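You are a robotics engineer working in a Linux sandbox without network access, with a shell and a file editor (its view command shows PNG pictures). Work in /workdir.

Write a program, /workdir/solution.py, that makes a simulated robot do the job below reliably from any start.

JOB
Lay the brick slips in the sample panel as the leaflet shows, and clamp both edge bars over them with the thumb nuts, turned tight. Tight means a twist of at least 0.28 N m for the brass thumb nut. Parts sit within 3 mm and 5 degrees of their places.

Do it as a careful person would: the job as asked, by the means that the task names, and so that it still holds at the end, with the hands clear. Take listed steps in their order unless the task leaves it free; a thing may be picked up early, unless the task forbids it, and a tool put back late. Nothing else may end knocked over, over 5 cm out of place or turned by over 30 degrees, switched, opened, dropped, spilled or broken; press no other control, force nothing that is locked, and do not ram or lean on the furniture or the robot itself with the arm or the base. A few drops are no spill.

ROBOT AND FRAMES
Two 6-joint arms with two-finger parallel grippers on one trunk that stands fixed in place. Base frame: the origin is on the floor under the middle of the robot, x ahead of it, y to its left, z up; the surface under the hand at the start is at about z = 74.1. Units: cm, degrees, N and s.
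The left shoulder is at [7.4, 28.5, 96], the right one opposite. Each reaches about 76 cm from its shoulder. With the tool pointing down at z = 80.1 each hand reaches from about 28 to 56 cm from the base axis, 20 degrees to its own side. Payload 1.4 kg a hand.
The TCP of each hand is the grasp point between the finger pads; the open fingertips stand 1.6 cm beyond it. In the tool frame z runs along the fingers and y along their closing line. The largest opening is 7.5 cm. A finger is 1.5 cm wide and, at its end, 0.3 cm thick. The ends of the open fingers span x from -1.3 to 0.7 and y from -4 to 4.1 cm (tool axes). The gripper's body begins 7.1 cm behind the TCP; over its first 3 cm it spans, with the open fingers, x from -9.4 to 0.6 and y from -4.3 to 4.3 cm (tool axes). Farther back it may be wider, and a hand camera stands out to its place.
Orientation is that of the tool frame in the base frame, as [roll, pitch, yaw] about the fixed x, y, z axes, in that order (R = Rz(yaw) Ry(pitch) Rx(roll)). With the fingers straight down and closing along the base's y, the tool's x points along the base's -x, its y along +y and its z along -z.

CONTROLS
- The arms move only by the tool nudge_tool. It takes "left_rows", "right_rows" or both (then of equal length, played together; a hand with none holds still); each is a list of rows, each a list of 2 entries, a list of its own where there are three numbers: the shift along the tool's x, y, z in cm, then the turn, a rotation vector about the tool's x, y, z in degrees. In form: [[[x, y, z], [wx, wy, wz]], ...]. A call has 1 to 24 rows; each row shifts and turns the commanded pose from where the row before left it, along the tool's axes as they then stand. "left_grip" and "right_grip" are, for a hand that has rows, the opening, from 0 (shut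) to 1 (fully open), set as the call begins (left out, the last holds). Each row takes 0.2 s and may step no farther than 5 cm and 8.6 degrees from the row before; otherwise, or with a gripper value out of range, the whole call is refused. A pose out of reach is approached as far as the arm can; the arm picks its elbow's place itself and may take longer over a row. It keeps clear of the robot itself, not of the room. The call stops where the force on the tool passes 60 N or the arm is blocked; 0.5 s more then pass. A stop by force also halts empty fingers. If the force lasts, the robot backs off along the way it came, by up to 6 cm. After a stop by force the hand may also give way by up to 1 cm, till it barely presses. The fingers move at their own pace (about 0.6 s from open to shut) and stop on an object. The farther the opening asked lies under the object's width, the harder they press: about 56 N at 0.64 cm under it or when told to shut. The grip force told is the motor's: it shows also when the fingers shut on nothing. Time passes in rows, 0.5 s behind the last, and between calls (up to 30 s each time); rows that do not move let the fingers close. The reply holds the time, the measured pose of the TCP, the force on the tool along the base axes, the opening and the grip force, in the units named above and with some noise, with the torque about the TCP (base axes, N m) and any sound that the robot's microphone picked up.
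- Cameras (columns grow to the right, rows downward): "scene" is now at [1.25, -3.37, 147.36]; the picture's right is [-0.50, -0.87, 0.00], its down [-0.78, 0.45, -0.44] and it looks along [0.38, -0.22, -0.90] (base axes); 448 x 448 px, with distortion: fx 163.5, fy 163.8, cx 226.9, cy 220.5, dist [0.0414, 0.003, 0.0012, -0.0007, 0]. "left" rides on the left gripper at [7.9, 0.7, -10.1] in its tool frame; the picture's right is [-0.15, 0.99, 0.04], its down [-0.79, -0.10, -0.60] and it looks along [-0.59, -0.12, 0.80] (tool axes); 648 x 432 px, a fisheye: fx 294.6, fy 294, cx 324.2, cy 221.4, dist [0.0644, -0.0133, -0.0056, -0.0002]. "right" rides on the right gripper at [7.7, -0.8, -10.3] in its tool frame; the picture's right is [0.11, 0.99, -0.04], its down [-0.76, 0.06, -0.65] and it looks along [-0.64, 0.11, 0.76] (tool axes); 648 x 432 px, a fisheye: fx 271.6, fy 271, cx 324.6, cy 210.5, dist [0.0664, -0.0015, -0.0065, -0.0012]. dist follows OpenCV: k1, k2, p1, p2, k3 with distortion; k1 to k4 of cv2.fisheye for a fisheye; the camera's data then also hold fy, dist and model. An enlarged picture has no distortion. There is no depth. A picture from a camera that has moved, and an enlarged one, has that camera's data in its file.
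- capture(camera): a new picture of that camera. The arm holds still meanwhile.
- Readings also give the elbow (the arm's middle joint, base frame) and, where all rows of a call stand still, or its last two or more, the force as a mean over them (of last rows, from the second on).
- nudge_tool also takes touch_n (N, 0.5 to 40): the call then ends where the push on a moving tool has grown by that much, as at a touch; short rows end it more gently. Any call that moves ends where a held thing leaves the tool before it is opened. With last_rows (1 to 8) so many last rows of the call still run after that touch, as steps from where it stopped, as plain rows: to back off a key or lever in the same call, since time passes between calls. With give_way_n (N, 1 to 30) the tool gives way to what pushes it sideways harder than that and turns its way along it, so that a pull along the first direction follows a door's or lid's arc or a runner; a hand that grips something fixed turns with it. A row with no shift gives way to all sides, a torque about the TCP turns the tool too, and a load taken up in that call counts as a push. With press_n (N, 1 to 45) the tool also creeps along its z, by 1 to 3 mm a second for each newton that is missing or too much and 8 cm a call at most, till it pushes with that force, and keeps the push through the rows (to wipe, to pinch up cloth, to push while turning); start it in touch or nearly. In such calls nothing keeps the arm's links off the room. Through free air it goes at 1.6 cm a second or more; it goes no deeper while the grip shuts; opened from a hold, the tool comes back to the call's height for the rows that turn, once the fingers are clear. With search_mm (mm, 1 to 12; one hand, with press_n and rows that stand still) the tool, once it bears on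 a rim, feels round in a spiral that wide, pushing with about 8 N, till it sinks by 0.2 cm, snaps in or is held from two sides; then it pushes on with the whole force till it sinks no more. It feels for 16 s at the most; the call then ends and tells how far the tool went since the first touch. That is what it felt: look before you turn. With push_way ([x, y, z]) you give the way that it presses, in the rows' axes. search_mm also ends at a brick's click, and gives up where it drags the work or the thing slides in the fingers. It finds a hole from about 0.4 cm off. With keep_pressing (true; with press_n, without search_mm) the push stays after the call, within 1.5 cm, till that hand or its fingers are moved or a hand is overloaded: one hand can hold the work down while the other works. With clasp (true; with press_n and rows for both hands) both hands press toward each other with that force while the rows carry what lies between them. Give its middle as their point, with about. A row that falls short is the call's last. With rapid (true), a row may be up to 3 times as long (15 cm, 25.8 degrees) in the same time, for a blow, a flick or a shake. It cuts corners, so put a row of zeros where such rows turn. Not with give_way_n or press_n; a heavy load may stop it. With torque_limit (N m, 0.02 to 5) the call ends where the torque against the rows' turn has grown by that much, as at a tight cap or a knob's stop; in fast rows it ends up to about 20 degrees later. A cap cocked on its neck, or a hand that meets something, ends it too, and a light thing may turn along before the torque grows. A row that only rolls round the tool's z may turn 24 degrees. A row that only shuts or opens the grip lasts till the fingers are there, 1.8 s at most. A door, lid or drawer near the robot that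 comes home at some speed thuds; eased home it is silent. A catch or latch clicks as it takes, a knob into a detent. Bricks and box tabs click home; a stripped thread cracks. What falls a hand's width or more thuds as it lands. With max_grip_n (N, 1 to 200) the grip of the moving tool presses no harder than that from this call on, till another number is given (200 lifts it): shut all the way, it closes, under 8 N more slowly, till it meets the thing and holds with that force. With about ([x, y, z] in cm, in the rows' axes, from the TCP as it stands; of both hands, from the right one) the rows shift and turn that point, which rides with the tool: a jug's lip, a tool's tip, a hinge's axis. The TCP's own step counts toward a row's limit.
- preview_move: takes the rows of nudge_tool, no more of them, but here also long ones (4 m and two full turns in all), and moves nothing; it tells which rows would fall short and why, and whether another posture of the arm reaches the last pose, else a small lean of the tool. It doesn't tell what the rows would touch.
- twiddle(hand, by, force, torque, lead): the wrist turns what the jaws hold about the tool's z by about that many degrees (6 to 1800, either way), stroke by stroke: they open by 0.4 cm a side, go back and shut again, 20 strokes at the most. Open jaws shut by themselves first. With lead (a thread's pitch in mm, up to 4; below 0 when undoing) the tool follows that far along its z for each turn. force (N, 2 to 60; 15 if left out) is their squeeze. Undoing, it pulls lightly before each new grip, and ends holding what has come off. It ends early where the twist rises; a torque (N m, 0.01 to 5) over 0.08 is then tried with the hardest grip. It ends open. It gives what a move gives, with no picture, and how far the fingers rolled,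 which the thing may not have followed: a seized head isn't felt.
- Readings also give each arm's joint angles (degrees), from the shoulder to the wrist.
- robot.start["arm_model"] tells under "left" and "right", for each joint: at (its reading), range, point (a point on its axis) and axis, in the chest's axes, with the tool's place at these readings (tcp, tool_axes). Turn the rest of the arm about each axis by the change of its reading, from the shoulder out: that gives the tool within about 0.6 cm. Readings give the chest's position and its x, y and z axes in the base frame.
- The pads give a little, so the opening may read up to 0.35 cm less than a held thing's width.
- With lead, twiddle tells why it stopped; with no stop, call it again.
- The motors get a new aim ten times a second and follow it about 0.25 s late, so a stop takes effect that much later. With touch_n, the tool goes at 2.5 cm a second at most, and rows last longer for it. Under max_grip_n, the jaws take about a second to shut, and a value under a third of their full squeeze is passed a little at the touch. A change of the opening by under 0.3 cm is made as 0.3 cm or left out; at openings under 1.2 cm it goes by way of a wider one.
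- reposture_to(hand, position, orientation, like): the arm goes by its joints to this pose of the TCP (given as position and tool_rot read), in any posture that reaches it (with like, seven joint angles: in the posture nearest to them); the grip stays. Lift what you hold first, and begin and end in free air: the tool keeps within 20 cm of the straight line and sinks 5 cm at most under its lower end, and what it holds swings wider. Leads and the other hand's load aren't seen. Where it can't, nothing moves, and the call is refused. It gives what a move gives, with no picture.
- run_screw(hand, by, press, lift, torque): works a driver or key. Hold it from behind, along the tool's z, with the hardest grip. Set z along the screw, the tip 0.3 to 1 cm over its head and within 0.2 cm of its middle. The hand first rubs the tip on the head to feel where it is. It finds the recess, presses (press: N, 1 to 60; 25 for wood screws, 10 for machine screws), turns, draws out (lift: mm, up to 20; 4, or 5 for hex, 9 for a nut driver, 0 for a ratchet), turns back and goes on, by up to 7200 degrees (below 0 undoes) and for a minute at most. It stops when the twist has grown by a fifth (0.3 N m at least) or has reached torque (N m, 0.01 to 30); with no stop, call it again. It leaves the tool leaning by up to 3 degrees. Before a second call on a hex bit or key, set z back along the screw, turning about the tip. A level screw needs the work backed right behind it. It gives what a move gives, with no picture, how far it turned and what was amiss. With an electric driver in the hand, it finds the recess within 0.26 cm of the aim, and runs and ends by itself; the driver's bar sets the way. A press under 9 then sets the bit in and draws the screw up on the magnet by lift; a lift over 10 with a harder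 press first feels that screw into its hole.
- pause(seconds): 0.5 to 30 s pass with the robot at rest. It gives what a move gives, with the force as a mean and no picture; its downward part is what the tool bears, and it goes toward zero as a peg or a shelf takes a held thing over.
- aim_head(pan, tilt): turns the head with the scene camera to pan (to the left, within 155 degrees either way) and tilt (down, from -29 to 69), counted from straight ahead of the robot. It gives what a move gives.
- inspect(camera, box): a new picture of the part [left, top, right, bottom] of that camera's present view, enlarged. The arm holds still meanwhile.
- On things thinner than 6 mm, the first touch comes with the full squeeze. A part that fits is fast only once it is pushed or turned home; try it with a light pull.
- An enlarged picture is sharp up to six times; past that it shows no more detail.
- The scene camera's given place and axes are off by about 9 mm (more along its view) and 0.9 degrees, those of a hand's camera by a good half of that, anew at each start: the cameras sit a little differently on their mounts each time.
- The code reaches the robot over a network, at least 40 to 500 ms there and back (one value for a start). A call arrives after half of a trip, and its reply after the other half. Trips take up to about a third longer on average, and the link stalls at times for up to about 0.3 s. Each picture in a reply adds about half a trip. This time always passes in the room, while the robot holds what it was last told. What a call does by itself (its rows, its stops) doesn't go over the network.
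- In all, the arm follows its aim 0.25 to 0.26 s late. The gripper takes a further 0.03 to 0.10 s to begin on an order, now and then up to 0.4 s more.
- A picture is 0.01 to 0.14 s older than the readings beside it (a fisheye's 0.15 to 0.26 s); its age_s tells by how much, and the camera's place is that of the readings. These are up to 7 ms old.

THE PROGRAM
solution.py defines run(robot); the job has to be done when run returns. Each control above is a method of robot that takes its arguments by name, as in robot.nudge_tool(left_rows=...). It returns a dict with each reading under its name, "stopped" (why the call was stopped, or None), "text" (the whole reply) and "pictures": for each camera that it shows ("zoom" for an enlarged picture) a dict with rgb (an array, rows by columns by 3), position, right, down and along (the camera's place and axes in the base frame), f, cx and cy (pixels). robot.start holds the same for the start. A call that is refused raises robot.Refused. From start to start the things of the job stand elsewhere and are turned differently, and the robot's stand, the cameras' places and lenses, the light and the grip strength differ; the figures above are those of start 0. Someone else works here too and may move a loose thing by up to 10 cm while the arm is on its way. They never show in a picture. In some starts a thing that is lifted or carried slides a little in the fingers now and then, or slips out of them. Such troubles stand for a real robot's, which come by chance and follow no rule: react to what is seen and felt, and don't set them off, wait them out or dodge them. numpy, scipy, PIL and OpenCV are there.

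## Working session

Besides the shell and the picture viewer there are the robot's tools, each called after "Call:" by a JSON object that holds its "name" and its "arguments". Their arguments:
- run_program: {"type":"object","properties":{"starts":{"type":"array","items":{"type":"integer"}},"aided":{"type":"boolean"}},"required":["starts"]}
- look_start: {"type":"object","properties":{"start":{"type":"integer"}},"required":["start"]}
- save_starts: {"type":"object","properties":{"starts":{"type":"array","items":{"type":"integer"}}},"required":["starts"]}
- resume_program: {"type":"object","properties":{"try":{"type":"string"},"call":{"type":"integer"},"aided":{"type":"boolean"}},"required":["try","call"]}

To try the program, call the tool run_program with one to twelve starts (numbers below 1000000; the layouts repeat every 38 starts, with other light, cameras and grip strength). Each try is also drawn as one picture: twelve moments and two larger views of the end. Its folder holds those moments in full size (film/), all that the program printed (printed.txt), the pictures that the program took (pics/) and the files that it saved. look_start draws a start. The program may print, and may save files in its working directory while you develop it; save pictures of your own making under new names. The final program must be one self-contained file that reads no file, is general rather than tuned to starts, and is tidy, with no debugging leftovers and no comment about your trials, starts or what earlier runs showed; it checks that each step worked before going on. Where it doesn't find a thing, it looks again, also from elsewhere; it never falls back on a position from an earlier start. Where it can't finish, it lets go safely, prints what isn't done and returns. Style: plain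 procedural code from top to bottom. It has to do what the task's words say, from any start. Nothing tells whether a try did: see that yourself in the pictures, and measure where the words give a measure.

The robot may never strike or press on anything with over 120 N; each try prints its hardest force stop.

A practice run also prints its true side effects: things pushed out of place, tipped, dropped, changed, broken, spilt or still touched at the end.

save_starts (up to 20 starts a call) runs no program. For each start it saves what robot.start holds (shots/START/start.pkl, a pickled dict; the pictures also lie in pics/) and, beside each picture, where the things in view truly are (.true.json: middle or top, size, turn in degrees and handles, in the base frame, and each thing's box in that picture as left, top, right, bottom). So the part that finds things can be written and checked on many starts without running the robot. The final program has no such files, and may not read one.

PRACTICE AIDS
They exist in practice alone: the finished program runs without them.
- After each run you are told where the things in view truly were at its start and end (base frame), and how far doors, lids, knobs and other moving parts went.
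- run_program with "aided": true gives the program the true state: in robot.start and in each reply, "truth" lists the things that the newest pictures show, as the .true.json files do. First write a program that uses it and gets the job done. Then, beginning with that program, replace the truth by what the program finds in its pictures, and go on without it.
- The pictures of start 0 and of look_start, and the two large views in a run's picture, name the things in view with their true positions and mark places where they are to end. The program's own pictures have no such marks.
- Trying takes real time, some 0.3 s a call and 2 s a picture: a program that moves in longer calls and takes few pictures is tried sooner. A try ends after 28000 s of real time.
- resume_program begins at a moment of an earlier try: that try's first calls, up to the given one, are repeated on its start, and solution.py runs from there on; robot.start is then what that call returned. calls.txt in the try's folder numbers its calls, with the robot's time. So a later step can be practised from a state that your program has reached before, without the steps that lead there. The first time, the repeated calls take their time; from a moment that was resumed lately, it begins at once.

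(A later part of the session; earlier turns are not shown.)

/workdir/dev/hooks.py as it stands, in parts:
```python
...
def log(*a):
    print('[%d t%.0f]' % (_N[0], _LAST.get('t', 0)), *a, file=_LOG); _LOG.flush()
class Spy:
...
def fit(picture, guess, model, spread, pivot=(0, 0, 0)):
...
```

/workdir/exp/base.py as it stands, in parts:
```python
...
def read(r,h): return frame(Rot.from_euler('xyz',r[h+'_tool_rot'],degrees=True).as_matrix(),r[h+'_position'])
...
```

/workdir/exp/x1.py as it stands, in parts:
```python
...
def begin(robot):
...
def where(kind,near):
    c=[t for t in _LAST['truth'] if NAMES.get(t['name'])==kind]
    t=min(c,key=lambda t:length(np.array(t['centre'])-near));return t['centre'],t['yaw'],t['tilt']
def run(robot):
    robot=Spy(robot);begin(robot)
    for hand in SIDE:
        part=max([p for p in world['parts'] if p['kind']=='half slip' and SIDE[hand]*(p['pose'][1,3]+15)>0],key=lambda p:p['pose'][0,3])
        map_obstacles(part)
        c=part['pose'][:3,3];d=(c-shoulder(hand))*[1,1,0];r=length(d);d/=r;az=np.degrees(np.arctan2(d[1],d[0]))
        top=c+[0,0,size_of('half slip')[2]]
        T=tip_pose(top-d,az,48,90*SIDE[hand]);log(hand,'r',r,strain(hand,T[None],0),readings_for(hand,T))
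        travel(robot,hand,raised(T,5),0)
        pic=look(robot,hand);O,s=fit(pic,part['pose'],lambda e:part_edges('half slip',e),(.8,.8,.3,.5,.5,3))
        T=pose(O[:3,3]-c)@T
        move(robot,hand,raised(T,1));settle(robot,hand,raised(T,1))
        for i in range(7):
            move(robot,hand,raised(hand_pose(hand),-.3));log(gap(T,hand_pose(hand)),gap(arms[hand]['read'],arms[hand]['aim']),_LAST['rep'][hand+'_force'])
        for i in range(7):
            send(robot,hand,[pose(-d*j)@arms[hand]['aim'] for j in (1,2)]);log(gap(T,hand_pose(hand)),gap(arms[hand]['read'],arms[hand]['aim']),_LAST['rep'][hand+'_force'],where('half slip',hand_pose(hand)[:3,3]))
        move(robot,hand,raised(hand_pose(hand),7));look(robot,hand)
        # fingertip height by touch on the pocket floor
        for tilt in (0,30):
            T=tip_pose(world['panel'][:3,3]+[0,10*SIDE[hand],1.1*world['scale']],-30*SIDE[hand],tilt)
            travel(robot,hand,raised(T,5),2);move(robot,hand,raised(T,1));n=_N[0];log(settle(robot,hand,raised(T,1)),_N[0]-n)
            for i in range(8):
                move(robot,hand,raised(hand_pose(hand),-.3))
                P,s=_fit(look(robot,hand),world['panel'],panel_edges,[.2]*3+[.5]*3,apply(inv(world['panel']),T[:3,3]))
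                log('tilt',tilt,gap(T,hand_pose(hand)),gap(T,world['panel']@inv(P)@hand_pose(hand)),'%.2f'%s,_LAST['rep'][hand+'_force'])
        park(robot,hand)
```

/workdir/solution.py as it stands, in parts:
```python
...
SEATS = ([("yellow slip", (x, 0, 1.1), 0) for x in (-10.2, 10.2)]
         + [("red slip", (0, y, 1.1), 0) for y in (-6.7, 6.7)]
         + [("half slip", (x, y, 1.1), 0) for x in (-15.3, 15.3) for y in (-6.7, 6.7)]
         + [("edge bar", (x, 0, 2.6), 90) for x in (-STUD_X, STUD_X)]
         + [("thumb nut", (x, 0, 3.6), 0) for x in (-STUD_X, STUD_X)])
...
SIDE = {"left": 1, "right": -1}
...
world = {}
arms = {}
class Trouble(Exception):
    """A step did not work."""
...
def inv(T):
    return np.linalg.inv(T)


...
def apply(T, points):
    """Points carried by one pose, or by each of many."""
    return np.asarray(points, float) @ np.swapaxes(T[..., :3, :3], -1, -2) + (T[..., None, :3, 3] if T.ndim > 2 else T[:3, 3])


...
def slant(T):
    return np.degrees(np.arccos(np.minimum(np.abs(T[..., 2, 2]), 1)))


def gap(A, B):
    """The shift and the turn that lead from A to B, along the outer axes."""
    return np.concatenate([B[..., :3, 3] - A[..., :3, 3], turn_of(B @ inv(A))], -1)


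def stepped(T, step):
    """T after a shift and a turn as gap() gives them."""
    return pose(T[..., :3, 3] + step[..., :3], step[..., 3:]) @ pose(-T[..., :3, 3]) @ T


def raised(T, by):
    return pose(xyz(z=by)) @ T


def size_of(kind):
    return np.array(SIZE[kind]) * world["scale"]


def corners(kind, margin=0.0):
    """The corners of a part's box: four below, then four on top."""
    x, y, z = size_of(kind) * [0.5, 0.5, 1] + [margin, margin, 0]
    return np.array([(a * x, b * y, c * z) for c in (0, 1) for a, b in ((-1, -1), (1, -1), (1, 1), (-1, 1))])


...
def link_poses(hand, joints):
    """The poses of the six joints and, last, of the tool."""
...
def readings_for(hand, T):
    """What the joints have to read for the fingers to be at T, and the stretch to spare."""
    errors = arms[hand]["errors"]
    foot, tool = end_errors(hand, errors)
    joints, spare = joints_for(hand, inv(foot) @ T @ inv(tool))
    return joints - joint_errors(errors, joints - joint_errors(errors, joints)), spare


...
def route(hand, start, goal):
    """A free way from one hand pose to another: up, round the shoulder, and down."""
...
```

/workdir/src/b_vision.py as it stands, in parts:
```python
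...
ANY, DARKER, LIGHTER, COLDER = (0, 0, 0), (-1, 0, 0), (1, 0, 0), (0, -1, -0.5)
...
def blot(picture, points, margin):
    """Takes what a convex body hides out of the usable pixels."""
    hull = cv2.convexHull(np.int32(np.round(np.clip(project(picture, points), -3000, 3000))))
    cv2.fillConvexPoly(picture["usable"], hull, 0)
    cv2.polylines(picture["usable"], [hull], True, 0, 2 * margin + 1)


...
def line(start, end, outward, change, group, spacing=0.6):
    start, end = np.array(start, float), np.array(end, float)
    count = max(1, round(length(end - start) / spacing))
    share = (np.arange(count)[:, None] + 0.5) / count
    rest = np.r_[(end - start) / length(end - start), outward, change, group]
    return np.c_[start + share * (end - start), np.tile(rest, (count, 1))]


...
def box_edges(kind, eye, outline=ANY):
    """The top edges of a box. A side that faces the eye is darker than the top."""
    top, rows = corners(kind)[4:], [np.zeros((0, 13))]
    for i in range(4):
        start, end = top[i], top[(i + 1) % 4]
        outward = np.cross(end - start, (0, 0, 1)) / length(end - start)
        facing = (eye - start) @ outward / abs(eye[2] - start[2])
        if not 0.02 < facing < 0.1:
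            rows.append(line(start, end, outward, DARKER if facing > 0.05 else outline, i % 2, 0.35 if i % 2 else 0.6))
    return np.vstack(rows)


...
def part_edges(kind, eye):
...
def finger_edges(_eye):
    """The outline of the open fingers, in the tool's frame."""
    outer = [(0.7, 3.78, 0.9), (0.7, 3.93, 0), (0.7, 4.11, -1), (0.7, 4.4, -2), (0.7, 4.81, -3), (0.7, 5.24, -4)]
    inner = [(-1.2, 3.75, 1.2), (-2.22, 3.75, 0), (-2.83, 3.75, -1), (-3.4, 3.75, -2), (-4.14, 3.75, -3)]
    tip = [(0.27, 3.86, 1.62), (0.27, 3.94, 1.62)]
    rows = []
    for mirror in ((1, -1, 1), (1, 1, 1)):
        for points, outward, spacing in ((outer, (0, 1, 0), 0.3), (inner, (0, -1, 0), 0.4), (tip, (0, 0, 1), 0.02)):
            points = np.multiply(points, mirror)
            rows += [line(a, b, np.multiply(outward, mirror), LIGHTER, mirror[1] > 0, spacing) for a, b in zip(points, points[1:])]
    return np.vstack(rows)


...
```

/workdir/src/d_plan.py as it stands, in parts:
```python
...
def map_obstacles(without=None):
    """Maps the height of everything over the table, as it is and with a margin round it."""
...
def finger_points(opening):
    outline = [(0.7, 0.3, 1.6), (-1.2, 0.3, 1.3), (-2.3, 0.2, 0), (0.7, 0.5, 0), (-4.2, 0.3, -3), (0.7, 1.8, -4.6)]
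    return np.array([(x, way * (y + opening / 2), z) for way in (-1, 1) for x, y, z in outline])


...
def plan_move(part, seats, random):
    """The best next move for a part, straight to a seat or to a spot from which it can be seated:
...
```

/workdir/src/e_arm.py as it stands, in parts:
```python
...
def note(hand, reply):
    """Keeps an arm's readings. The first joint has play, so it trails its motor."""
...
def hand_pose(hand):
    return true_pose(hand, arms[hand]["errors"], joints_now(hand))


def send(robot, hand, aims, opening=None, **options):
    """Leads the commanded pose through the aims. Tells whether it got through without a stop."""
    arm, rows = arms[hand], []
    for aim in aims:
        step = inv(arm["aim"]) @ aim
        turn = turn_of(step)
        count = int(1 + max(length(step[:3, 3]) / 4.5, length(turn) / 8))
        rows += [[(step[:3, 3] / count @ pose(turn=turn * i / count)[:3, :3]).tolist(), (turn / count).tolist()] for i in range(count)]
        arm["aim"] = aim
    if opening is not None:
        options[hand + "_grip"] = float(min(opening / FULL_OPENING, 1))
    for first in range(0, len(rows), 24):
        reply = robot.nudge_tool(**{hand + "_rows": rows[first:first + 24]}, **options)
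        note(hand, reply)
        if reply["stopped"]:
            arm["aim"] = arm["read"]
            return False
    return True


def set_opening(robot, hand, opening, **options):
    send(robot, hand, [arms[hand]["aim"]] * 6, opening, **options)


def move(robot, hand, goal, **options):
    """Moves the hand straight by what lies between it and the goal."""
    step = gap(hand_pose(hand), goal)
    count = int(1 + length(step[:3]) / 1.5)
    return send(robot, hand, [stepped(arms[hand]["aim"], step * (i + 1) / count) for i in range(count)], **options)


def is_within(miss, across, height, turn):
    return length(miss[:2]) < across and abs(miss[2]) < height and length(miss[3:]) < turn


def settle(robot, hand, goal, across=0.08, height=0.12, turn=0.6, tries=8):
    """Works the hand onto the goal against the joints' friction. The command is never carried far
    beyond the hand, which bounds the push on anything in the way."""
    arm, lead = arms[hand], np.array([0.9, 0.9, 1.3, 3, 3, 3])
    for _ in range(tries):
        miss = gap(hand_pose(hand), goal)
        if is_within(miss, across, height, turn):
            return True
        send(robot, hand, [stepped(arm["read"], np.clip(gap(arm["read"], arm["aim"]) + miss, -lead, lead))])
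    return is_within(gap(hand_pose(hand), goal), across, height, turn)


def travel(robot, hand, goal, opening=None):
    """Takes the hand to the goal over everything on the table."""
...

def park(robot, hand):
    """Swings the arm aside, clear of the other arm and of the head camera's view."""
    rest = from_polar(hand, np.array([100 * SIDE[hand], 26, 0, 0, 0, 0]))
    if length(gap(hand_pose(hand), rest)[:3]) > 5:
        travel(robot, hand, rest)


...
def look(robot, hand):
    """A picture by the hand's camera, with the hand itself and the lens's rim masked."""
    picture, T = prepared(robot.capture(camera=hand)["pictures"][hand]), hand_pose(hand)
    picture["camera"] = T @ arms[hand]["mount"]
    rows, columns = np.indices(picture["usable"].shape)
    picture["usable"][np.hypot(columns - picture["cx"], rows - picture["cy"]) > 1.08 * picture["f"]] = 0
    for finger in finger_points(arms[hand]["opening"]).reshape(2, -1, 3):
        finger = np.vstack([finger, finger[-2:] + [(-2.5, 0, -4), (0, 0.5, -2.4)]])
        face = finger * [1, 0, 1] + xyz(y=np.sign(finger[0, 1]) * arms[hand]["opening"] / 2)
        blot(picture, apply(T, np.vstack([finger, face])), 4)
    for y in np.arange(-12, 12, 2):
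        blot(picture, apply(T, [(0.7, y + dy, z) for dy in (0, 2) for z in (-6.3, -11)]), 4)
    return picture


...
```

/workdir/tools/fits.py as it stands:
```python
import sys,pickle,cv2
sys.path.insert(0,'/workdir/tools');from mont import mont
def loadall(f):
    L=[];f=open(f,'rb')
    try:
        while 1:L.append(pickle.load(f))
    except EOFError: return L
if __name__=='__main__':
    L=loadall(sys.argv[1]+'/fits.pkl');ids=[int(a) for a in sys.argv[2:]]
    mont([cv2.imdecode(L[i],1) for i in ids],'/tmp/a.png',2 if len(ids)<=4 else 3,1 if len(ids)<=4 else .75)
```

```bash
cd /workdir && python3 - <<'EOF'
import re
s=open('src/b_vision.py').read()
s=s.replace("outer = [(0.7, 3.78, 0.9), (0.7, 3.93, 0), (0.7, 4.11, -1), (0.7, 4.4, -2), (0.7, 4.81, -3), (0.7, 5.24, -4)]","outer = [(0.7, 3.95, 0.98), (0.7, 4.11, 0.04), (0.7, 4.3, -1), (0.7, 4.6, -2.05), (0.7, 5.03, -3.09), (0.7, 5.48, -4.14)]")
s=s.replace("inner = [(-1.2, 3.75, 1.2), (-2.22, 3.75, 0), (-2.83, 3.75, -1), (-3.4, 3.75, -2), (-4.14, 3.75, -3)]","inner = [(-0.88, 3.75, 0.8), (-1.9, 3.75, -0.4), (-2.51, 3.75, -1.4), (-3.08, 3.75, -2.4), (-3.82, 3.75, -3.4)]")
s=s.replace("tip = [(0.27, 3.86, 1.62), (0.27, 3.94, 1.62)]","tip = [(0.33, 4.0, 1.62), (0.33, 4.08, 1.62)]")
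open('src/b_vision.py','w').write(s)
s=open('src/d_plan.py').read()
s=s.replace("outline = [(0.7, 0.3, 1.6), (-1.2, 0.3, 1.3), (-2.3, 0.2, 0), (0.7, 0.5, 0), (-4.2, 0.3, -3), (0.7, 1.8, -4.6)]","outline = [(0.5, 0.3, 1.6), (-1.0, 0.3, 1.0), (-2.0, 0.2, -0.3), (0.7, 0.5, 0), (-3.9, 0.3, -3.4), (0.7, 2.0, -4.7)]")
open('src/d_plan.py','w').write(s)
s=open('src/e_arm.py').read()
s=s.replace("""            return True
        send(robot, hand, [stepped(arm["read"]""","""            return True
        miss[2] *= abs(miss[2]) > height
        send(robot, hand, [stepped(arm["read"]""")
open('src/e_arm.py','w').write(s)
EOF
cat > src/f_skills.py <<'EOF'
# ---------------------------------------------------------------- handling parts

FOUND = 0.42


def fit_part(picture, kind, guess, spread):
    if kind == "thumb nut":
        spread = np.minimum(spread, (9, 9, 9, 1, 1, 0))
    return fit(picture, guess, lambda eye: part_edges(kind, eye), spread, (0, 0, size_of(kind)[2]))


def fit_panel(picture, hand, guess):
    """The panel's pose as this arm sees it."""
    near = apply(inv(guess), hand_pose(hand)[:3, 3])
    for shift, turn in ((0.2, 0.5), (0.7, 1.0)):
        panel, score = fit(picture, guess, panel_edges, (shift, shift, 0.2, 0.4, 0.4, turn), near)
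        if score > 0.3:
            return panel
    raise Trouble("the panel is not where it was")


def sight_part(robot, hand, part, shift, turn):
    """Brings a loose part's pose up to date from the hand's camera."""
    T, score = fit_part(look(robot, hand), part["kind"], part["pose"], (shift, shift, 0.2, 0.4, 0.4, turn))
    if score < FOUND:
        raise Trouble(f"the {part['kind']} is not where it was")
    part["pose"] = T


def sight_load(robot, hand, shift=0.3, turn=2.0):
    """Measures how the part sits in the fingers. Gives the picture, with that part masked."""
    load, picture = arms[hand]["load"], look(robot, hand)
    kind = load["kind"]
    if abs(arms[hand]["opening"] + 0.15 - size_of(kind)[1]) > 0.45:
        raise Trouble(f"the {kind} is not in the fingers")
    for widen in (1, 4):
        spread = np.array([shift, 0.06, 0.2, 0.7, turn, 0.5]) * [widen, 1, widen, widen, widen, 1]
        T, score = fit_part(picture, kind, hand_pose(hand) @ load["pose"], spread)
        if score > FOUND:
            load["pose"] = inv(hand_pose(hand)) @ T
            blot(picture, apply(T, corners(kind)), 4)
            return picture
    raise Trouble(f"the {kind} sits badly in the fingers")


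def pick_up(robot, hand, part, grip):
    kind = part["kind"]
    travel(robot, hand, raised(part["pose"] @ grip, 6), size_of(kind)[1] + 2)
    sight_part(robot, hand, part, 0.8, 3)
    move(robot, hand, raised(part["pose"] @ grip, 2.2))
    sight_part(robot, hand, part, 0.25, 1)
    goal = part["pose"] @ grip
    settle(robot, hand, raised(goal, 2.2), 0.15, 0.9, 1)
    move(robot, hand, goal, touch_n=25)
    if not settle(robot, hand, goal, 0.15, 0.18, 1.2) and not is_within(gap(hand_pose(hand), goal), 0.4, 0.35, 3):
        raise Trouble(f"the fingers do not get round the {kind}")
    set_opening(robot, hand, 0)
    arms[hand]["load"] = {"kind": kind, "pose": inv(hand_pose(hand)) @ part["pose"]}
    arms[hand]["load"]["pose"][1, 3] = 0
    world["parts"] = [other for other in world["parts"] if other is not part]
    move(robot, hand, raised(hand_pose(hand), 3))
    sight_load(robot, hand)


def open_and_leave(robot, hand, width):
    """Takes the sideways strain off the arm, opens just enough to let go, and rises."""
    arm = arms[hand]
    send(robot, hand, [stepped(arm["read"], gap(arm["read"], arm["aim"]) * 0.3)] * 5, width + 0.45)
    arm["load"] = None
    move(robot, hand, raised(hand_pose(hand), 6))


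def line_up(robot, hand, panel, target, above, across):
    """Brings the held part over its target on the panel. Gives the panel's pose as last seen."""
    load = arms[hand]["load"]
    for _ in range(6):
        panel = fit_panel(sight_load(robot, hand), hand, panel)
        goal = raised(panel @ target, above)
        miss = gap(hand_pose(hand) @ load["pose"], goal)
        if is_within(miss, across, 0.5, 1.5) and abs(miss[5]) * size_of(load["kind"])[0] < 100 * across:
            break
        settle(robot, hand, goal @ inv(load["pose"]), 0.7 * across, 0.4, 0.5)
    return panel


def seat_load(robot, hand, seat, target):
    """Lowers the held slip or bar into its seat and lets go."""
    load = arms[hand]["load"]
    kind, panel = load["kind"], world["panel"]
    travel(robot, hand, raised(panel @ target, 3.5) @ inv(load["pose"]))
    panel = line_up(robot, hand, panel, target, 3.5, 0.3)
    mouth = 2.3 if kind == "edge bar" else 1.3
    for _ in range(4):
        move(robot, hand, raised(panel @ target, mouth) @ inv(load["pose"]))
        panel = line_up(robot, hand, panel, target, mouth, 0.1)
        for above in np.linspace(mouth, -0.2, 4 if kind == "edge bar" else 3)[1:]:
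            move(robot, hand, raised(panel @ target, above) @ inv(load["pose"]), touch_n=25)
        panel = fit_panel(sight_load(robot, hand), hand, panel)
        miss = gap(panel @ target, hand_pose(hand) @ load["pose"])
        if miss[2] < 0.4:
            break
    else:
        raise Trouble(f"the {kind} does not go into its place")
    open_and_leave(robot, hand, size_of(kind)[1])
    picture = look(robot, hand)
    T, score = fit_part(picture, kind, panel @ target, (0.25, 0.25, 0.25, 2, 2, 1))
    world["seated"][seat] = inv(panel) @ T
    world["seated"][seat] = inv(fit_panel(picture, hand, panel)) @ T


def set_down(robot, hand, spot):
    """Puts the held part on a free spot of the table."""
    load = arms[hand]["load"]
    travel(robot, hand, raised(spot, 4) @ inv(load["pose"]))
    sight_load(robot, hand)
    move(robot, hand, raised(spot, 1.5) @ inv(load["pose"]))
    move(robot, hand, raised(spot, -0.3) @ inv(load["pose"]), touch_n=25)
    world["parts"].append({"kind": load["kind"], "pose": spot})
    open_and_leave(robot, hand, size_of(load["kind"])[1] + 1)


EOF
cat >> dev/hooks.py <<'EOF'
def _wrap(name, after):
    f = globals()[name]
    def g(*a, **k):
        n = _N[0]
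        try: r = f(*a, **k)
        except Trouble as e: log('TROUBLE in', name, e); raise
        after(r, _N[0] - n, *a, **k); return r
    globals()[name] = g
_wrap('settle', lambda r, n, robot, h, goal, *a, **k: n and log('  settle', r, n, gap(hand_pose(h), goal)))
_wrap('move', lambda r, n, robot, h, goal, **k: log('  move', gap(hand_pose(h), goal), 'lead', gap(arms[h]['read'], arms[h]['aim'])[:3], _LAST['rep'][h + '_force']))
_wrap('line_up', lambda r, n, robot, h, p, t, above, *a: log('  lined', n, gap(hand_pose(h) @ arms[h]['load']['pose'], raised(r @ t, above))))
_wrap('pick_up', lambda r, n, robot, h, part, grip: log('PICKED', h, part['kind'], n, 'vs plan', gap(np.eye(4), grip @ arms[h]['load']['pose']), 'open', arms[h]['opening'], size_of(part['kind'])[1]))
_wrap('seat_load', lambda r, n, robot, h, seat, t: log('SEATED', h, seat, n, gap(t, world['seated'][seat]) if seat in world['seated'] else None))
EOF
python3 - <<'EOF'
s=open('/workdir/exp/x1.py').read()
open('/workdir/exp/x0.py','w').write(s[:s.index('def run(')])
EOF
cat > exp/x2.py <<'EOF'
def run(robot):
    robot=Spy(robot);begin(robot)
    try:
      for kind in ('yellow slip','red slip','half slip','edge bar','thumb nut'):
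        for _ in range(6):
            seats=[i for i in range(12) if SEATS[i][0]==kind and i not in world['seated']]
            if not seats: break
            plans=[(plan_move(p,seats,np.zeros),p) for p in world['parts'] if p['kind']==kind]
            if not plans: break
            (c,hand,grip,seat,target),part=min(plans,key=lambda x:x[0][0])
            log('PLAN',kind,part['pose'][:2,3],c,hand,slant(grip),seat,target[:2,3])
            if c>1e9: break
            map_obstacles(part)
            for h in SIDE:
                if h!=hand: park(robot,h)
            pick_up(robot,hand,part,grip)
            if seat is None: set_down(robot,hand,target)
            elif kind=='thumb nut':
                load=arms[hand]['load'];panel=world['panel']
                travel(robot, hand, raised(panel @ target, 3.5) @ inv(load["pose"]))
                panel = line_up(robot, hand, panel, target, 3.5, 0.3)
                move(robot, hand, raised(panel @ target, 1.4) @ inv(load["pose"]))
                panel = line_up(robot, hand, panel, target, 1.4, 0.1)
                move(robot, hand, raised(panel @ target, 0.3) @ inv(load["pose"]))
                def st(r):
                    note(hand,r);log(gap(panel@target,hand_pose(hand)@load['pose']),where('thumb nut',hand_pose(hand)[:3,3]),{k:v for k,v in r.items() if not k.startswith(('left','right','chest','text','truth','pict','head'))})
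                st(_LAST['rep']);log('nut in hand',load['pose'][:3,3])
                st(robot.nudge_tool(**{hand+'_rows':[[[0,0,0],[0,0,0]]]*3},press_n=6,search_mm=4))
                for i in range(3):
                    r=robot.twiddle(hand=hand,by=1800,force=25,torque=.35,lead=1.25);st(r)
                    fit_panel(look(robot,hand),hand,panel)
                    if r['stopped']: break
                arms[hand]['aim']=arms[hand]['read']
                open_and_leave(robot,hand,4);world['seated'][seat]=target
            else: seat_load(robot,hand,seat,target)
    except Trouble as e: log('END',e)
EOF
cat src/[a-f]_*.py dev/hooks.py exp/x0.py exp/x2.py > solution.py
```

```text
(no output)
```

Call:
{"name": "run_program", "arguments": {"starts": [3], "aided": true}}

```text
start 3: the program ran to its end; ended at 180 s after 90 calls; force stops 0; side effects: none; picture: runs/011_start3/film.png
truly, at the start (base frame, cm): sample panel middle [38.4, -14.8, 75.8], turned -95.0 degrees; yellow brick slip middle [33.3, 24.9, 74.4], turned -7.0 degrees; yellow brick slip middle [28.5, -45.0, 74.4], turned 8.0 degrees; red brick slip middle [34.3, 15.9, 74.4], turned -12.0 degrees; red brick slip middle [29.4, -61.2, 74.4], turned 142.0 degrees; brown half slip middle [57.2, 7.5, 74.4], turned -113.0 degrees; brown half slip middle [34.4, 36.2, 74.4], turned -109.0 degrees; brown half slip middle [59.3, -42.6, 74.4], turned 7.0 degrees; brown half slip middle [52.2, -57.6, 74.4], turned -150.0 degrees; edge bar middle [24.8, -1.5, 74.1], turned -5.0 degrees; edge bar middle [21.9, -25.5, 74.1], turned -5.0 degrees; brass thumb nut middle [52.1, 17.8, 74.4], turned -47.0 degrees; brass thumb nut middle [36.4, -50.8, 74.4], turned 133.0 degrees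; leaflet middle [68.6, -17.3, 86.3], turned -95.0 degrees; fence nut middle [46.3, 46.8, 74.3], turned -141.0 degrees
truly, at the end (base frame, cm): sample panel middle [38.4, -14.8, 75.8], turned -95.0 degrees; yellow brick slip middle [33.3, 24.9, 74.4], turned -7.0 degrees; yellow brick slip middle [37.5, -25.3, 75.6], turned 86.0 degrees; red brick slip middle [34.3, 15.9, 74.4], turned -12.0 degrees; red brick slip middle [29.4, -61.2, 74.4], turned 142.0 degrees; brown half slip middle [57.2, 7.5, 74.4], turned -113.0 degrees; brown half slip middle [34.4, 36.2, 74.4], turned -109.0 degrees; brown half slip middle [59.3, -42.6, 74.4], turned 7.0 degrees; brown half slip middle [52.2, -57.6, 74.4], turned -150.0 degrees; edge bar middle [24.8, -1.5, 74.1], turned -5.0 degrees; edge bar middle [21.9, -25.5, 74.1], turned -5.0 degrees; brass thumb nut middle [52.1, 17.8, 74.4], turned -47.0 degrees; brass thumb nut middle [36.4, -50.8, 74.4], turned 133.0 degrees; fence nut middle [46.3, 46.8, 74.3], turned -141.0 degrees; fence nut middle [46.6, 53.6, 74.3], turned -96.0 degrees; cross screwdriver middle [38.7, 62.4, 75.1], turned 82.0 degrees
```

```bash
cd /workdir && grep -v calibrate runs/011_start3/out.txt | head -70
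```

```text
[11 t32]    fit#0 find_mount 0.79 [ 0.33  0.45 -0.24  0.04 -0.   -0.74]
[20 t50]   settle True 1 [ 0.13  0.02  0.61 -0.44 -0.06  0.23]
[32 t83]    fit#1 find_mount 0.82 [-0.48  0.22  1.28  0.02 -0.01 -0.16]
[49 t118] scale 1.0287610619469025 1.0298161551390344 4.284207579
[49 t118] left [ 0.58  0.05 -0.42  1.29  0.56  0.72  0.12  0.09  1.18  0.73  0.34 -0.56  0.33 -0.57  0.04  0.06 -0.   -0.39  0.26] [  7.51   0.66 -10.43]
[49 t118] right [-0.63 -0.11  0.16  1.24 -1.63 -2.99  0.13  0.34  1.03  0.64  0.19 -0.42 -0.34 -0.61 -0.01  0.01 -0.06 -0.34  0.3 ] [  8.43  -1.28 -11.48]
[49 t118] PLAN yellow slip [ 28.5 -45. ] -1.5342352680840314 right 0.0 1 [10.5  0. ]
[51 t127]    fit#50 fit_part 0.80 [-0.09 -0.04 -0.03  0.01  0.22 -0.24]
[52 t129]   move [-0.19  0.02  0.1  -0.01  0.02 -0.37] lead [-0.21  0.21 -0.49] [-1.4, 1.1, 1.9]
[53 t129]    fit#51 fit_part 0.81 [ 0.03 -0.01  0.   -0.01 -0.02 -0.08]
[54 t130]   settle True 1 [-0.15  0.01  0.1  -0.02 -0.   -0.49]
[55 t132]   move [-0.11 -0.03  0.04 -0.01  0.01 -0.43] lead [-0.36  0.27 -0.44] [1.0, -0.5, 1.3]
[57 t135]   move [ 0.94 -0.62  1.09 -1.15 -1.7   0.03] lead [ 0.58 -0.33  0.68] [0.2, -0.5, -7.1]
[58 t135]    fit#52 fit_part 0.77 [ 0.06 -0.01 -0.04 -0.03  0.15 -0.05]
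[58 t135] PICKED right yellow slip 9 vs plan [-0.04 -0.01  0.05 -0.03  0.06 -0.48] open 5.84 5.869952084292496
[60 t140]    fit#53 fit_part 0.75 [-0.02  0.01 -0.07 -0.11  0.39  0.05]
[60 t140]    fit#54 fit_panel 0.61 [-0.03  0.08  0.04  0.08 -0.22  0.08]
[62 t143]   settle True 2 [ 0.04  0.04  0.17  0.26 -0.   -0.02]
[63 t143]    fit#55 fit_part 0.77 [-0.    0.01 -0.02 -0.07  0.28  0.07]
[63 t143]    fit#56 fit_panel 0.56 [-0.05  0.02 -0.01  0.03  0.04 -0.1 ]
[63 t143]   lined 4 [ 0.07  0.11  0.19  0.57  0.01 -0.19]
[64 t144]   move [-0.01 -0.13 -0.37 -0.22  0.23 -0.63] lead [-0.03  0.54 -0.28] [-0.7, 0.5, -2.3]
[65 t144]    fit#57 fit_part 0.79 [ 0.    0.    0.01 -0.02 -0.33 -0.05]
[65 t144]    fit#58 fit_panel 0.56 [ 0.03  0.01 -0.01 -0.14 -0.11 -0.02]
[68 t148]   settle True 3 [-0.04 -0.04 -0.06 -0.08 -0.05 -0.06]
[69 t148]    fit#59 fit_part 0.78 [ 0.    0.    0.03 -0.01 -0.31  0.02]
[69 t148]    fit#60 fit_panel 0.56 [ 0.05 -0.    0.03 -0.05 -0.11  0.01]
[73 t152]   settle True 4 [ 0.02  0.06 -0.05  0.21 -0.06  0.16]
[74 t152]    fit#61 fit_part 0.74 [ 0.    0.01  0.05 -0.02 -0.41  0.01]
[74 t152]    fit#62 fit_panel 0.58 [-0.09 -0.02  0.01 -0.01  0.02  0.05]
[76 t154]   settle True 2 [ 0.02 -0.   -0.08 -0.16  0.11 -0.15]
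[77 t154]    fit#63 fit_part 0.78 [ 0.   -0.01 -0.02 -0.05  0.16 -0.06]
[77 t154]    fit#64 fit_panel 0.61 [ 0.03  0.01  0.01  0.06  0.05 -0.01]
[77 t154]   lined 13 [ 0.02 -0.03 -0.06  0.05  0.08 -0.09]
[78 t156]   move [-0.13 -0.07 -0.29 -0.03  0.29 -0.13] lead [-0.1   0.54 -0.26] [0.2, 0.2, -2.6]
[79 t157]   move [-0.01 -0.04 -0.27  0.03 -0.01 -0.09] lead [-0.1   0.53 -0.53] [-2.6, -0.9, 1.1]
[80 t157]    fit#65 fit_part 0.82 [-0.04 -0.   -0.04 -0.03  0.33 -0.05]
[80 t157]    fit#66 fit_panel 0.57 [-0.01  0.01 -0.05 -0.05  0.05  0.01]
[82 t161]   move [ 0.21 -0.01  0.25  0.05 -0.44 -0.12] lead [-0.01  0.38 -0.05] [-0.2, 0.4, -2.4]
[83 t161]    fit#67 fit_part 0.70 [ 0.15  0.1  -0.1  -0.65 -0.07  0.24]
[83 t161]    fit#68 fit_panel 0.58 [ 0.01  0.05  0.02 -0.5  -0.04  0.09]
[83 t161] SEATED right 1 25 [-0.17 -0.05 -0.11  1.15  0.1   0.15]
[83 t161] PLAN yellow slip [33.3 24.9] -1.4014556310677488 left 0.0 0 [-10.5   0. ]
[88 t178]    fit#69 fit_part 0.80 [ 0.28  0.26 -0.1   0.06 -0.09 -0.18]
[89 t180]   move [-0.1   0.16  0.07  0.08  0.2   0.03] lead [-0.28  0.18 -0.14] [1.3, -0.2, 2.5]
[90 t180]    fit#70 fit_part 0.26 [-0.7   0.01 -0.08  0.   -0.02 -0.13]
[90 t180] TROUBLE in pick_up the yellow slip is not where it was
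[90 t180] END the yellow slip is not where it was
```

```bash
cd /workdir && python3 tools/fits.py runs/011_start3 66 67 69 70
```

```text
(no output)
```

View /tmp/a.png

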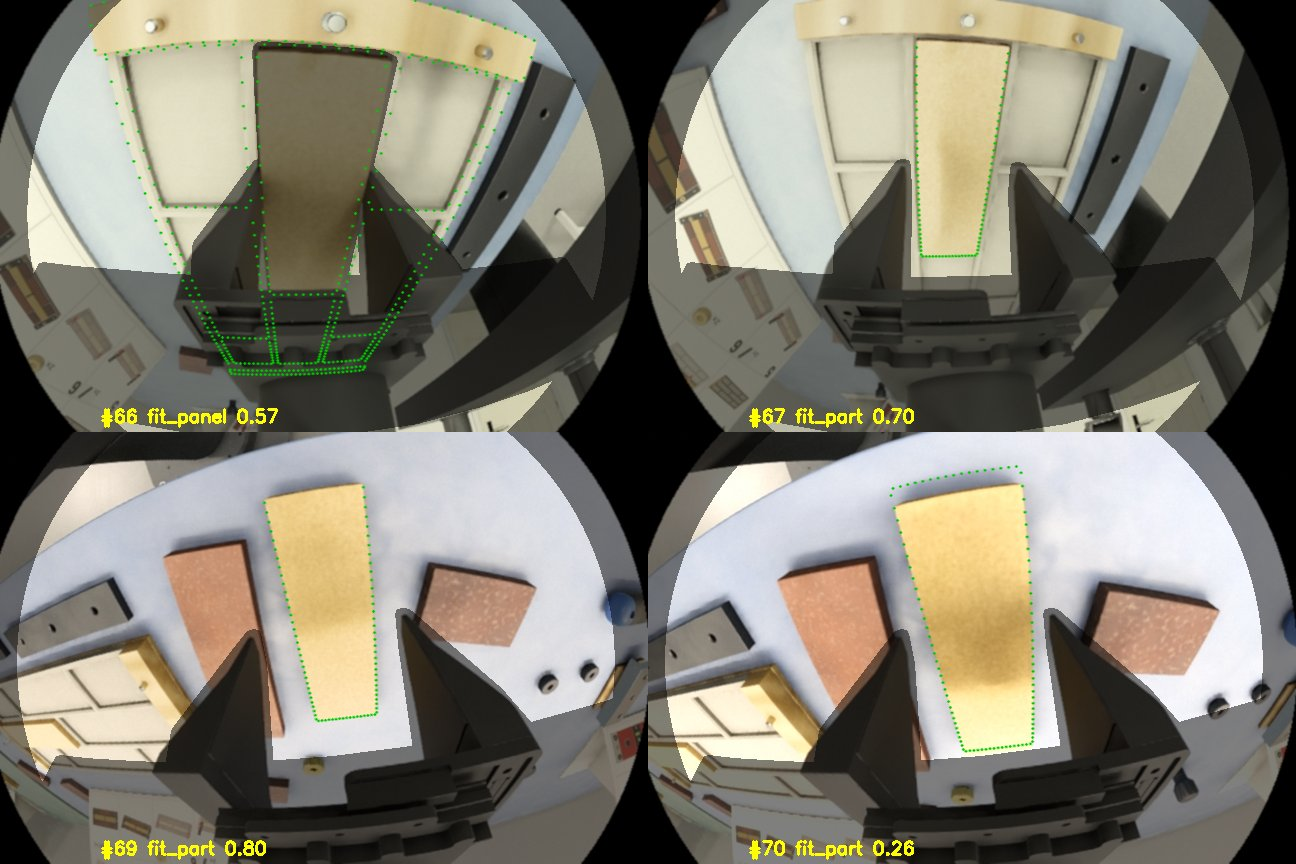

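```bash
cd /workdir && python3 - <<'EOF'
s=open('src/b_vision.py').read()
s=s.replace("""    top, rows = corners(kind)[4:], [np.zeros((0, 13))]""","""    top, rows = corners(kind)[4:], []""")
s=s.replace("""        if not 0.02 < facing < 0.1:
            rows.append(line(start, end, outward, DARKER if facing > 0.05 else outline,""","""        rows.append(line(start, end, outward, DARKER if facing > 0.07 else outline,""")
open('src/b_vision.py','w').write(s)
s=open('src/e_arm.py').read()
s=s.replace("for z in (-6.3, -11)","for z in (-6.8, -11)")
open('src/e_arm.py','w').write(s)
s=open('src/f_skills.py').read()
s=s.replace("""    T, score = fit_part(picture, kind, panel @ target, (0.25, 0.25, 0.25, 2, 2, 1))
    world["seated"][seat] = inv(panel) @ T
    world["seated"][seat] = inv(fit_panel(picture, hand, panel)) @ T
""","""    around = dict(picture, usable=picture["usable"].copy())
    blot(around, apply(panel @ target, corners(kind, 0.3)), 2)
    panel = fit_panel(around, hand, panel)
    T, score = fit_part(picture, kind, panel @ target, (0.2, 0.2, 0.02, 0.1, 0.1, 1))
    world["seated"][seat] = inv(panel) @ T
""")
open('src/f_skills.py','w').write(s)
EOF
cat src/[a-f]_*.py dev/hooks.py exp/x0.py exp/x2.py > solution.py
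```

```text
(no output)
```

Call:
{"name": "run_program", "arguments": {"starts": [3], "aided": true}}

```text
start 3: the program ran to its end; ended at 434 s after 288 calls; force stops 0; side effects: none; picture: runs/012_start3/film.png
truly, at the start (base frame, cm): sample panel middle [38.4, -14.8, 75.8], turned -95.0 degrees; yellow brick slip middle [33.3, 24.9, 74.4], turned -7.0 degrees; yellow brick slip middle [28.5, -45.0, 74.4], turned 8.0 degrees; red brick slip middle [34.3, 15.9, 74.4], turned -12.0 degrees; red brick slip middle [29.4, -61.2, 74.4], turned 142.0 degrees; brown half slip middle [57.2, 7.5, 74.4], turned -113.0 degrees; brown half slip middle [34.4, 36.2, 74.4], turned -109.0 degrees; brown half slip middle [59.3, -42.6, 74.4], turned 7.0 degrees; brown half slip middle [52.2, -57.6, 74.4], turned -150.0 degrees; edge bar middle [24.8, -1.5, 74.1], turned -5.0 degrees; edge bar middle [21.9, -25.5, 74.1], turned -5.0 degrees; brass thumb nut middle [52.1, 17.8, 74.4], turned -47.0 degrees; brass thumb nut middle [36.4, -50.8, 74.4], turned 133.0 degrees; leaflet middle [68.6, -17.3, 86.3], turned -95.0 degrees; fence nut middle [46.3, 46.8, 74.3], turned -141.0 degrees
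truly, at the end (base frame, cm): sample panel middle [38.4, -14.8, 75.8], turned -95.0 degrees; yellow brick slip middle [39.2, -4.4, 75.6], turned -94.0 degrees; yellow brick slip middle [37.6, -25.2, 75.6], turned 85.0 degrees; red brick slip middle [31.6, -14.3, 75.6], turned -95.0 degrees; red brick slip middle [45.3, -15.4, 75.6], turned -95.0 degrees; brown half slip middle [57.2, 7.5, 74.4], turned -113.0 degrees; brown half slip middle [32.7, 1.4, 75.6], turned 85.0 degrees; brown half slip middle [59.3, -42.6, 74.4], turned 7.0 degrees; brown half slip middle [52.2, -57.6, 74.4], turned -150.0 degrees; edge bar middle [24.8, -1.5, 74.1], turned -5.0 degrees; edge bar middle [21.9, -25.5, 74.1], turned -5.0 degrees; brass thumb nut middle [52.1, 17.8, 74.4], turned -47.0 degrees; brass thumb nut middle [36.4, -50.8, 74.4], turned 133.0 degrees; leaflet middle [68.6, -17.3, 86.3], turned -95.0 degrees; cross screwdriver middle [38.7, 62.4, 75.1], turned 82.0 degrees
```

```bash
cd /workdir && grep -E 'PLAN|PICKED|SEATED|TROUBLE|STOP|SOUND' runs/012_start3/out.txt; tail -22 runs/012_start3/out.txt
```

```text
[49 t118] PLAN yellow slip [ 28.5 -45. ] -1.5325490584420798 right 0.0 1 [10.49  0.  ]
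[58 t135] PICKED right yellow slip 9 vs plan [-0.    0.    0.08  0.15 -0.28 -0.22] open 5.84 5.863340649827764
[74 t153] SEATED right 1 16 [-0.05  0.07 -0.01  0.01  0.02 -0.08]
[74 t153] PLAN yellow slip [33.3 24.9] -1.396159873359651 left 0.0 0 [-10.49   0.  ]
[88 t180] PICKED left yellow slip 12 vs plan [-0.02 -0.05  0.04 -0.12  0.61 -0.25] open 5.84 5.863340649827764
[133 t226] SEATED left 0 45 [ 0.05 -0.05  0.01  0.   -0.13  0.1 ]
[133 t226] PLAN red slip [ 29.4 -61.2] -0.07164836711899525 right 0.0 3 [0.   6.89]
[146 t252] PICKED right red slip 11 vs plan [ 0.06  0.01 -0.03  0.29 -0.26 -0.18] open 5.84 5.863340649827764
[188 t295] SEATED right 3 42 [-0.04  0.11  0.   -0.01 -0.1   0.1 ]
[188 t295] PLAN red slip [34.3 15.9] 0.5235051351487015 left 9.999999999999975 2 [ 0.   -6.89]
[200 t322] PICKED left red slip 10 vs plan [-0.2  -0.04 -0.05 -0.16  0.26  0.14] open 5.82 5.863340649827764
[254 t375] SEATED left 2 54 [ 0.02  0.11  0.01 -0.    0.08  0.04]
[254 t375] PLAN half slip [34.4 36.2] -2.42435411445052 left 0.0 4 [-15.74  -6.89]
[265 t392] PICKED left half slip 11 vs plan [ 0.14  0.02 -0.01 -0.07  0.03  0.01] open 5.82 5.863340649827764
[281 t412] SEATED left 4 16 [ 0.06 -0.09  0.01 -0.01 -0.03  0.19]
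[281 t412] PLAN half slip [ 59.3 -42.6] -0.3818335847475254 right 17.999999999999986 7 [15.74  6.89]
[288 t434] TROUBLE in pick_up the arm did not arrive
[271 t402]    fit#133 fit_part 0.86 [ 0.01 -0.    0.02 -0.04 -0.11 -0.01]
[271 t402]    fit#134 fit_panel 0.59 [-0.01 -0.01  0.07 -0.39 -0.05 -0.06]
[271 t402]   lined 4 [-0.19  0.1   0.39 -0.05  0.28  0.29]
[272 t404]   move [-0.3   0.22 -0.39  0.39  0.64  0.25] lead [-0.69  0.01 -0.62] [-0.3, 0.7, 0.0]
[273 t404]    fit#135 fit_part 0.85 [ 0.01 -0.01  0.02  0.09 -0.12 -0.07]
[273 t404]    fit#136 fit_panel 0.63 [-0.01  0.02  0.03 -0.04 -0.25 -0.01]
[274 t405]   settle True 1 [ 0.02 -0.01 -0.11 -0.26 -0.06  0.26]
[275 t405]    fit#137 fit_part 0.84 [ 0.02  0.02  0.04 -0.08 -0.31  0.17]
[275 t405]    fit#138 fit_panel 0.66 [-0.05 -0.05  0.03 -0.07  0.12  0.04]
[275 t405]   lined 3 [-0.01  0.01 -0.11 -0.43  0.11  0.13]
[276 t407]   move [ 0.11  0.19 -0.21  0.34 -0.18  0.28] lead [-0.56  0.11 -0.56] [0.3, -0.4, -1.3]
[277 t408]   move [ 0.02  0.1  -0.09  0.25 -0.06 -0.05] lead [-0.57  0.17 -0.64] [-2.7, 1.9, 1.0]
[278 t408]    fit#139 fit_part 0.77 [-0.02 -0.01 -0.02 -0.13  0.82 -0.05]
[278 t408]    fit#140 fit_panel 0.66 [ 0.05  0.03 -0.14  0.46  0.19 -0.19]
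[280 t412]   move [ 0.24 -0.24  0.38 -0.43 -0.26  0.02] lead [-0.12 -0.31  0.15] [1.4, -0.5, -2.6]
[281 t412]    fit#141 fit_panel 0.66 [ 0.02 -0.04  0.08  0.09 -0.05  0.04]
[281 t412]    fit#142 fit_part 0.55 [-0.06  0.09  0.01  0.01  0.03  0.19]
[281 t412] SEATED left 4 16 [ 0.06 -0.09  0.01 -0.01 -0.03  0.19]
[281 t412] PLAN half slip [ 59.3 -42.6] -0.3818335847475254 right 17.999999999999986 7 [15.74  6.89]
[288 t434]   settle False 3 [-0.14  0.07 -1.31 -0.06 -0.15 -0.36]
[288 t434] TROUBLE in pick_up the arm did not arrive
[288 t434] END the arm did not arrive
```

```bash
cd /workdir && awk '/PICKED left red/,/SEATED/' runs/012_start3/out.txt | grep -v fit_part | cut -c1-130
```

```text
[200 t322] PICKED left red slip 10 vs plan [-0.2  -0.04 -0.05 -0.16  0.26  0.14] open 5.82 5.863340649827764
[202 t328]    fit#107 fit_panel 0.65 [-0.08  0.15  0.07 -0.1  -0.13 -0.28]
[209 t335]   settle True 7 [ 0.    0.07  0.01  0.15 -0.06  0.15]
[210 t335]    fit#109 fit_panel 0.67 [ 0.06 -0.06  0.02  0.01 -0.1  -0.17]
[210 t335]   lined 9 [-0.08 -0.01  0.03 -0.27 -0.07 -0.08]
[211 t336]   move [-0.2   0.19 -0.77  0.91  0.67  0.02] lead [-0.29 -0.56 -0.04] [-1.0, 0.7, -1.0]
[212 t336]    fit#111 fit_panel 0.62 [-0.    0.01 -0.01 -0.03  0.02  0.11]
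[215 t340]   settle True 3 [ 0.02  0.05  0.11  0.05 -0.17  0.  ]
[216 t340]    fit#113 fit_panel 0.65 [-0.02  0.01 -0.   -0.1  -0.01  0.23]
[216 t340]   lined 5 [ 0.07  0.07  0.13  0.06 -0.05  0.3 ]
[217 t341]   move [ 0.05  0.06 -0.14 -0.15 -0.12  0.29] lead [-0.33 -0.54 -0.06] [-6.0, 9.8, -2.7]
[218 t342]   move [-0.05  0.24 -0.68  0.28  0.13 -0.14] lead [-0.41 -0.31 -0.74] [1.3, -0.2, 0.6]
[219 t342]    fit#115 fit_panel 0.68 [ 0.01  0.04 -0.02 -0.03 -0.05  0.02]
[220 t344]   move [ 0.12 -0.02  1.14  0.16 -0.1   0.06] lead [-0.42 -0.41  0.4 ] [-1.5, 2.0, -2.4]
[221 t344]    fit#117 fit_panel 0.71 [ 0.02 -0.05  0.06  0.08  0.05 -0.14]
[229 t352]   settle False 8 [ 0.05 -0.24  0.36 -0.03  0.07  0.08]
[230 t352]    fit#119 fit_panel 0.67 [ 0.08 -0.01  0.04 -0.12 -0.09  0.  ]
[238 t360]   settle False 8 [-0.1  -0.15  0.01  0.14  0.07 -0.07]
[239 t360]    fit#121 fit_panel 0.66 [-0.07  0.02 -0.04  0.15  0.11  0.05]
[247 t368]   settle True 8 [-0.01 -0.07  0.3  -0.05 -0.15 -0.18]
[248 t368]    fit#123 fit_panel 0.67 [-0.01 -0.   -0.04 -0.15 -0.11 -0.05]
[248 t368]   lined 28 [-0.02 -0.06  0.27 -0.09 -0.08 -0.15]
[249 t370]   move [-0.01 -0.09 -0.   -0.41 -0.24 -0.2 ] lead [-0.19 -0.59  0.06] [-6.4, 9.2, -2.0]
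[250 t371]   move [-0.09  0.09 -0.36 -0.1  -0.18 -0.12] lead [-0.27 -0.5  -0.31] [-2.1, 3.7, -0.8]
[251 t371]    fit#125 fit_panel 0.69 [-0.    0.04 -0.03  0.03  0.03  0.05]
[253 t375]   move [ 0.06  0.02  0.66 -0.22 -0.18  0.12] lead [-0.28  0.08  0.19] [2.4, -3.8, -1.6]
[254 t375]    fit#126 fit_panel 0.67 [ 0.11 -0.04  0.08 -0.13  0.3  -0.27]
[254 t375] SEATED left 2 54 [ 0.02  0.11  0.01 -0.    0.08  0.04]
```

```bash
cd /workdir && python3 - <<'EOF'
s=open('src/e_arm.py').read()
a=s.index('def settle(');b=s.index('def park(')
s=s[:a]+'''def lead_of(hand):
    """How far the commanded pose lies from the one that is read."""
    return gap(arms[hand]["read"], arms[hand]["aim"])


def settle(robot, hand, goal, across, height, turn, tries=8):
    """Works the hand onto the goal against the joints' friction. The command gains only so much
    lead on the hand, which bounds the push on anything in the way."""
    first = lead_of(hand)
    bound = np.maximum([0.9, 0.9, 1.2, 3, 3, 3], np.abs(gap(hand_pose(hand), goal)))
    for _ in range(tries):
        miss = gap(hand_pose(hand), goal)
        if is_within(miss, across, height, turn):
            return True
        miss[2] *= abs(miss[2]) > height
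        send(robot, hand, [stepped(arms[hand]["read"], np.clip(lead_of(hand) + miss, first - bound, first + bound))])
    return is_within(gap(hand_pose(hand), goal), across, height, turn)


def travel(robot, hand, goal, opening=None):
    """Takes the hand to the goal over everything on the table."""
    arm = arms[hand]
    way = route(hand, hand_pose(hand), goal)
    arm["aim"] = stepped(arm["read"], 0.7 * lead_of(hand))
    through = send(robot, hand, link_poses(hand, readings_for(hand, way)[0])[-1], opening)
    if not through or not settle(robot, hand, goal, 0.9, 0.9, 3, 4):
        raise Trouble("the arm did not arrive")


'''+s[b:]
open('src/e_arm.py','w').write(s)
s=open('src/f_skills.py').read()
s=s.replace('''def open_and_leave(robot, hand, width):
    """Takes the sideways strain off the arm, opens just enough to let go, and rises."""''','''def open_and_leave(robot, hand, width, easy_lead):
    """Takes the strain off the arm, opens just enough to let go, and rises."""''')
s=s.replace('''gap(arm["read"], arm["aim"]) * 0.3)]''','''easy_lead)]''')
s=s.replace('''        panel = line_up(robot, hand, panel, target, mouth, 0.1)
''','''        panel = line_up(robot, hand, panel, target, mouth, 0.1 if kind == "edge bar" else 0.14)
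        easy_lead = lead_of(hand)
''')
s=s.replace('''        panel = fit_panel(sight_load(robot, hand), hand, panel)
        miss = gap(panel @ target''','''        settle(robot, hand, panel @ target @ inv(load["pose"]), 1, 0.3, 5, 3)
        panel = fit_panel(sight_load(robot, hand), hand, panel)
        miss = gap(panel @ target''')
s=s.replace('''            break
    else:
        raise Trouble(f"the {kind} does not''','''            break
        move(robot, hand, raised(hand_pose(hand), 3))
    else:
        raise Trouble(f"the {kind} does not''')
s=s.replace("size_of(kind)[1])\n    picture","size_of(kind)[1], easy_lead)\n    picture")
s=s.replace('''    move(robot, hand, raised(spot, -0.3)''','''    easy_lead = lead_of(hand)
    move(robot, hand, raised(spot, -0.3)''').replace('''[1] + 1)''','''[1] + 1, easy_lead)''')
s=s.replace('''    panel = line_up(robot, hand, panel, target, 3.5, 0.3)
''','''    panel = fit_panel(sight_load(robot, hand), hand, panel)
    settle(robot, hand, raised(panel @ target, 3.5) @ inv(load["pose"]), 0.25, 0.9, 1)
''')
open('src/f_skills.py','w').write(s)
s=open('exp/x2.py').read()
s=s.replace("open_and_leave(robot,hand,4)","open_and_leave(robot,hand,4,np.zeros(6))")
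open('exp/x2.py','w').write(s)
EOF
cat src/[a-f]_*.py dev/hooks.py exp/x0.py exp/x2.py > solution.py
```

```text
(no output)
```

Call:
{"name": "run_program", "arguments": {"starts": [3], "aided": true}}

```text
start 3: the program ran to its end; ended at 414 s after 260 calls; force stops 0; side effects: bp half2 is still touched; picture: runs/013_start3/film.png
truly, at the start (base frame, cm): sample panel middle [38.4, -14.8, 75.8], turned -95.0 degrees; yellow brick slip middle [33.3, 24.9, 74.4], turned -7.0 degrees; yellow brick slip middle [28.5, -45.0, 74.4], turned 8.0 degrees; red brick slip middle [34.3, 15.9, 74.4], turned -12.0 degrees; red brick slip middle [29.4, -61.2, 74.4], turned 142.0 degrees; brown half slip middle [57.2, 7.5, 74.4], turned -113.0 degrees; brown half slip middle [34.4, 36.2, 74.4], turned -109.0 degrees; brown half slip middle [59.3, -42.6, 74.4], turned 7.0 degrees; brown half slip middle [52.2, -57.6, 74.4], turned -150.0 degrees; edge bar middle [24.8, -1.5, 74.1], turned -5.0 degrees; edge bar middle [21.9, -25.5, 74.1], turned -5.0 degrees; brass thumb nut middle [52.1, 17.8, 74.4], turned -47.0 degrees; brass thumb nut middle [36.4, -50.8, 74.4], turned 133.0 degrees; leaflet middle [68.6, -17.3, 86.3], turned -95.0 degrees; fence nut middle [46.3, 46.8, 74.3], turned -141.0 degrees
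truly, at the end (base frame, cm): sample panel middle [38.4, -14.8, 75.8], turned -95.0 degrees; yellow brick slip middle [39.3, -4.4, 75.6], turned -95.0 degrees; yellow brick slip middle [37.5, -25.3, 75.6], turned 85.0 degrees; red brick slip middle [31.4, -14.3, 75.6], turned -95.0 degrees; red brick slip middle [45.3, -15.4, 75.6], turned -95.0 degrees; brown half slip middle [57.2, 7.5, 74.4], turned -113.0 degrees; brown half slip middle [32.8, 1.4, 75.6], turned 85.0 degrees; brown half slip middle [43.3, -31.1, 76.5], turned 86.0 degrees; brown half slip middle [52.2, -57.6, 74.4], turned -150.0 degrees; edge bar middle [24.8, -1.5, 74.1], turned -5.0 degrees; edge bar middle [21.9, -25.5, 74.1], turned -5.0 degrees; brass thumb nut middle [52.1, 17.8, 74.4], turned -47.0 degrees; brass thumb nut middle [36.4, -50.8, 74.4], turned 133.0 degrees; leaflet middle [69.4, -17.0, 86.3], turned -92.0 degrees; cross screwdriver middle [38.7, 62.4, 75.1], turned 82.0 degrees
```

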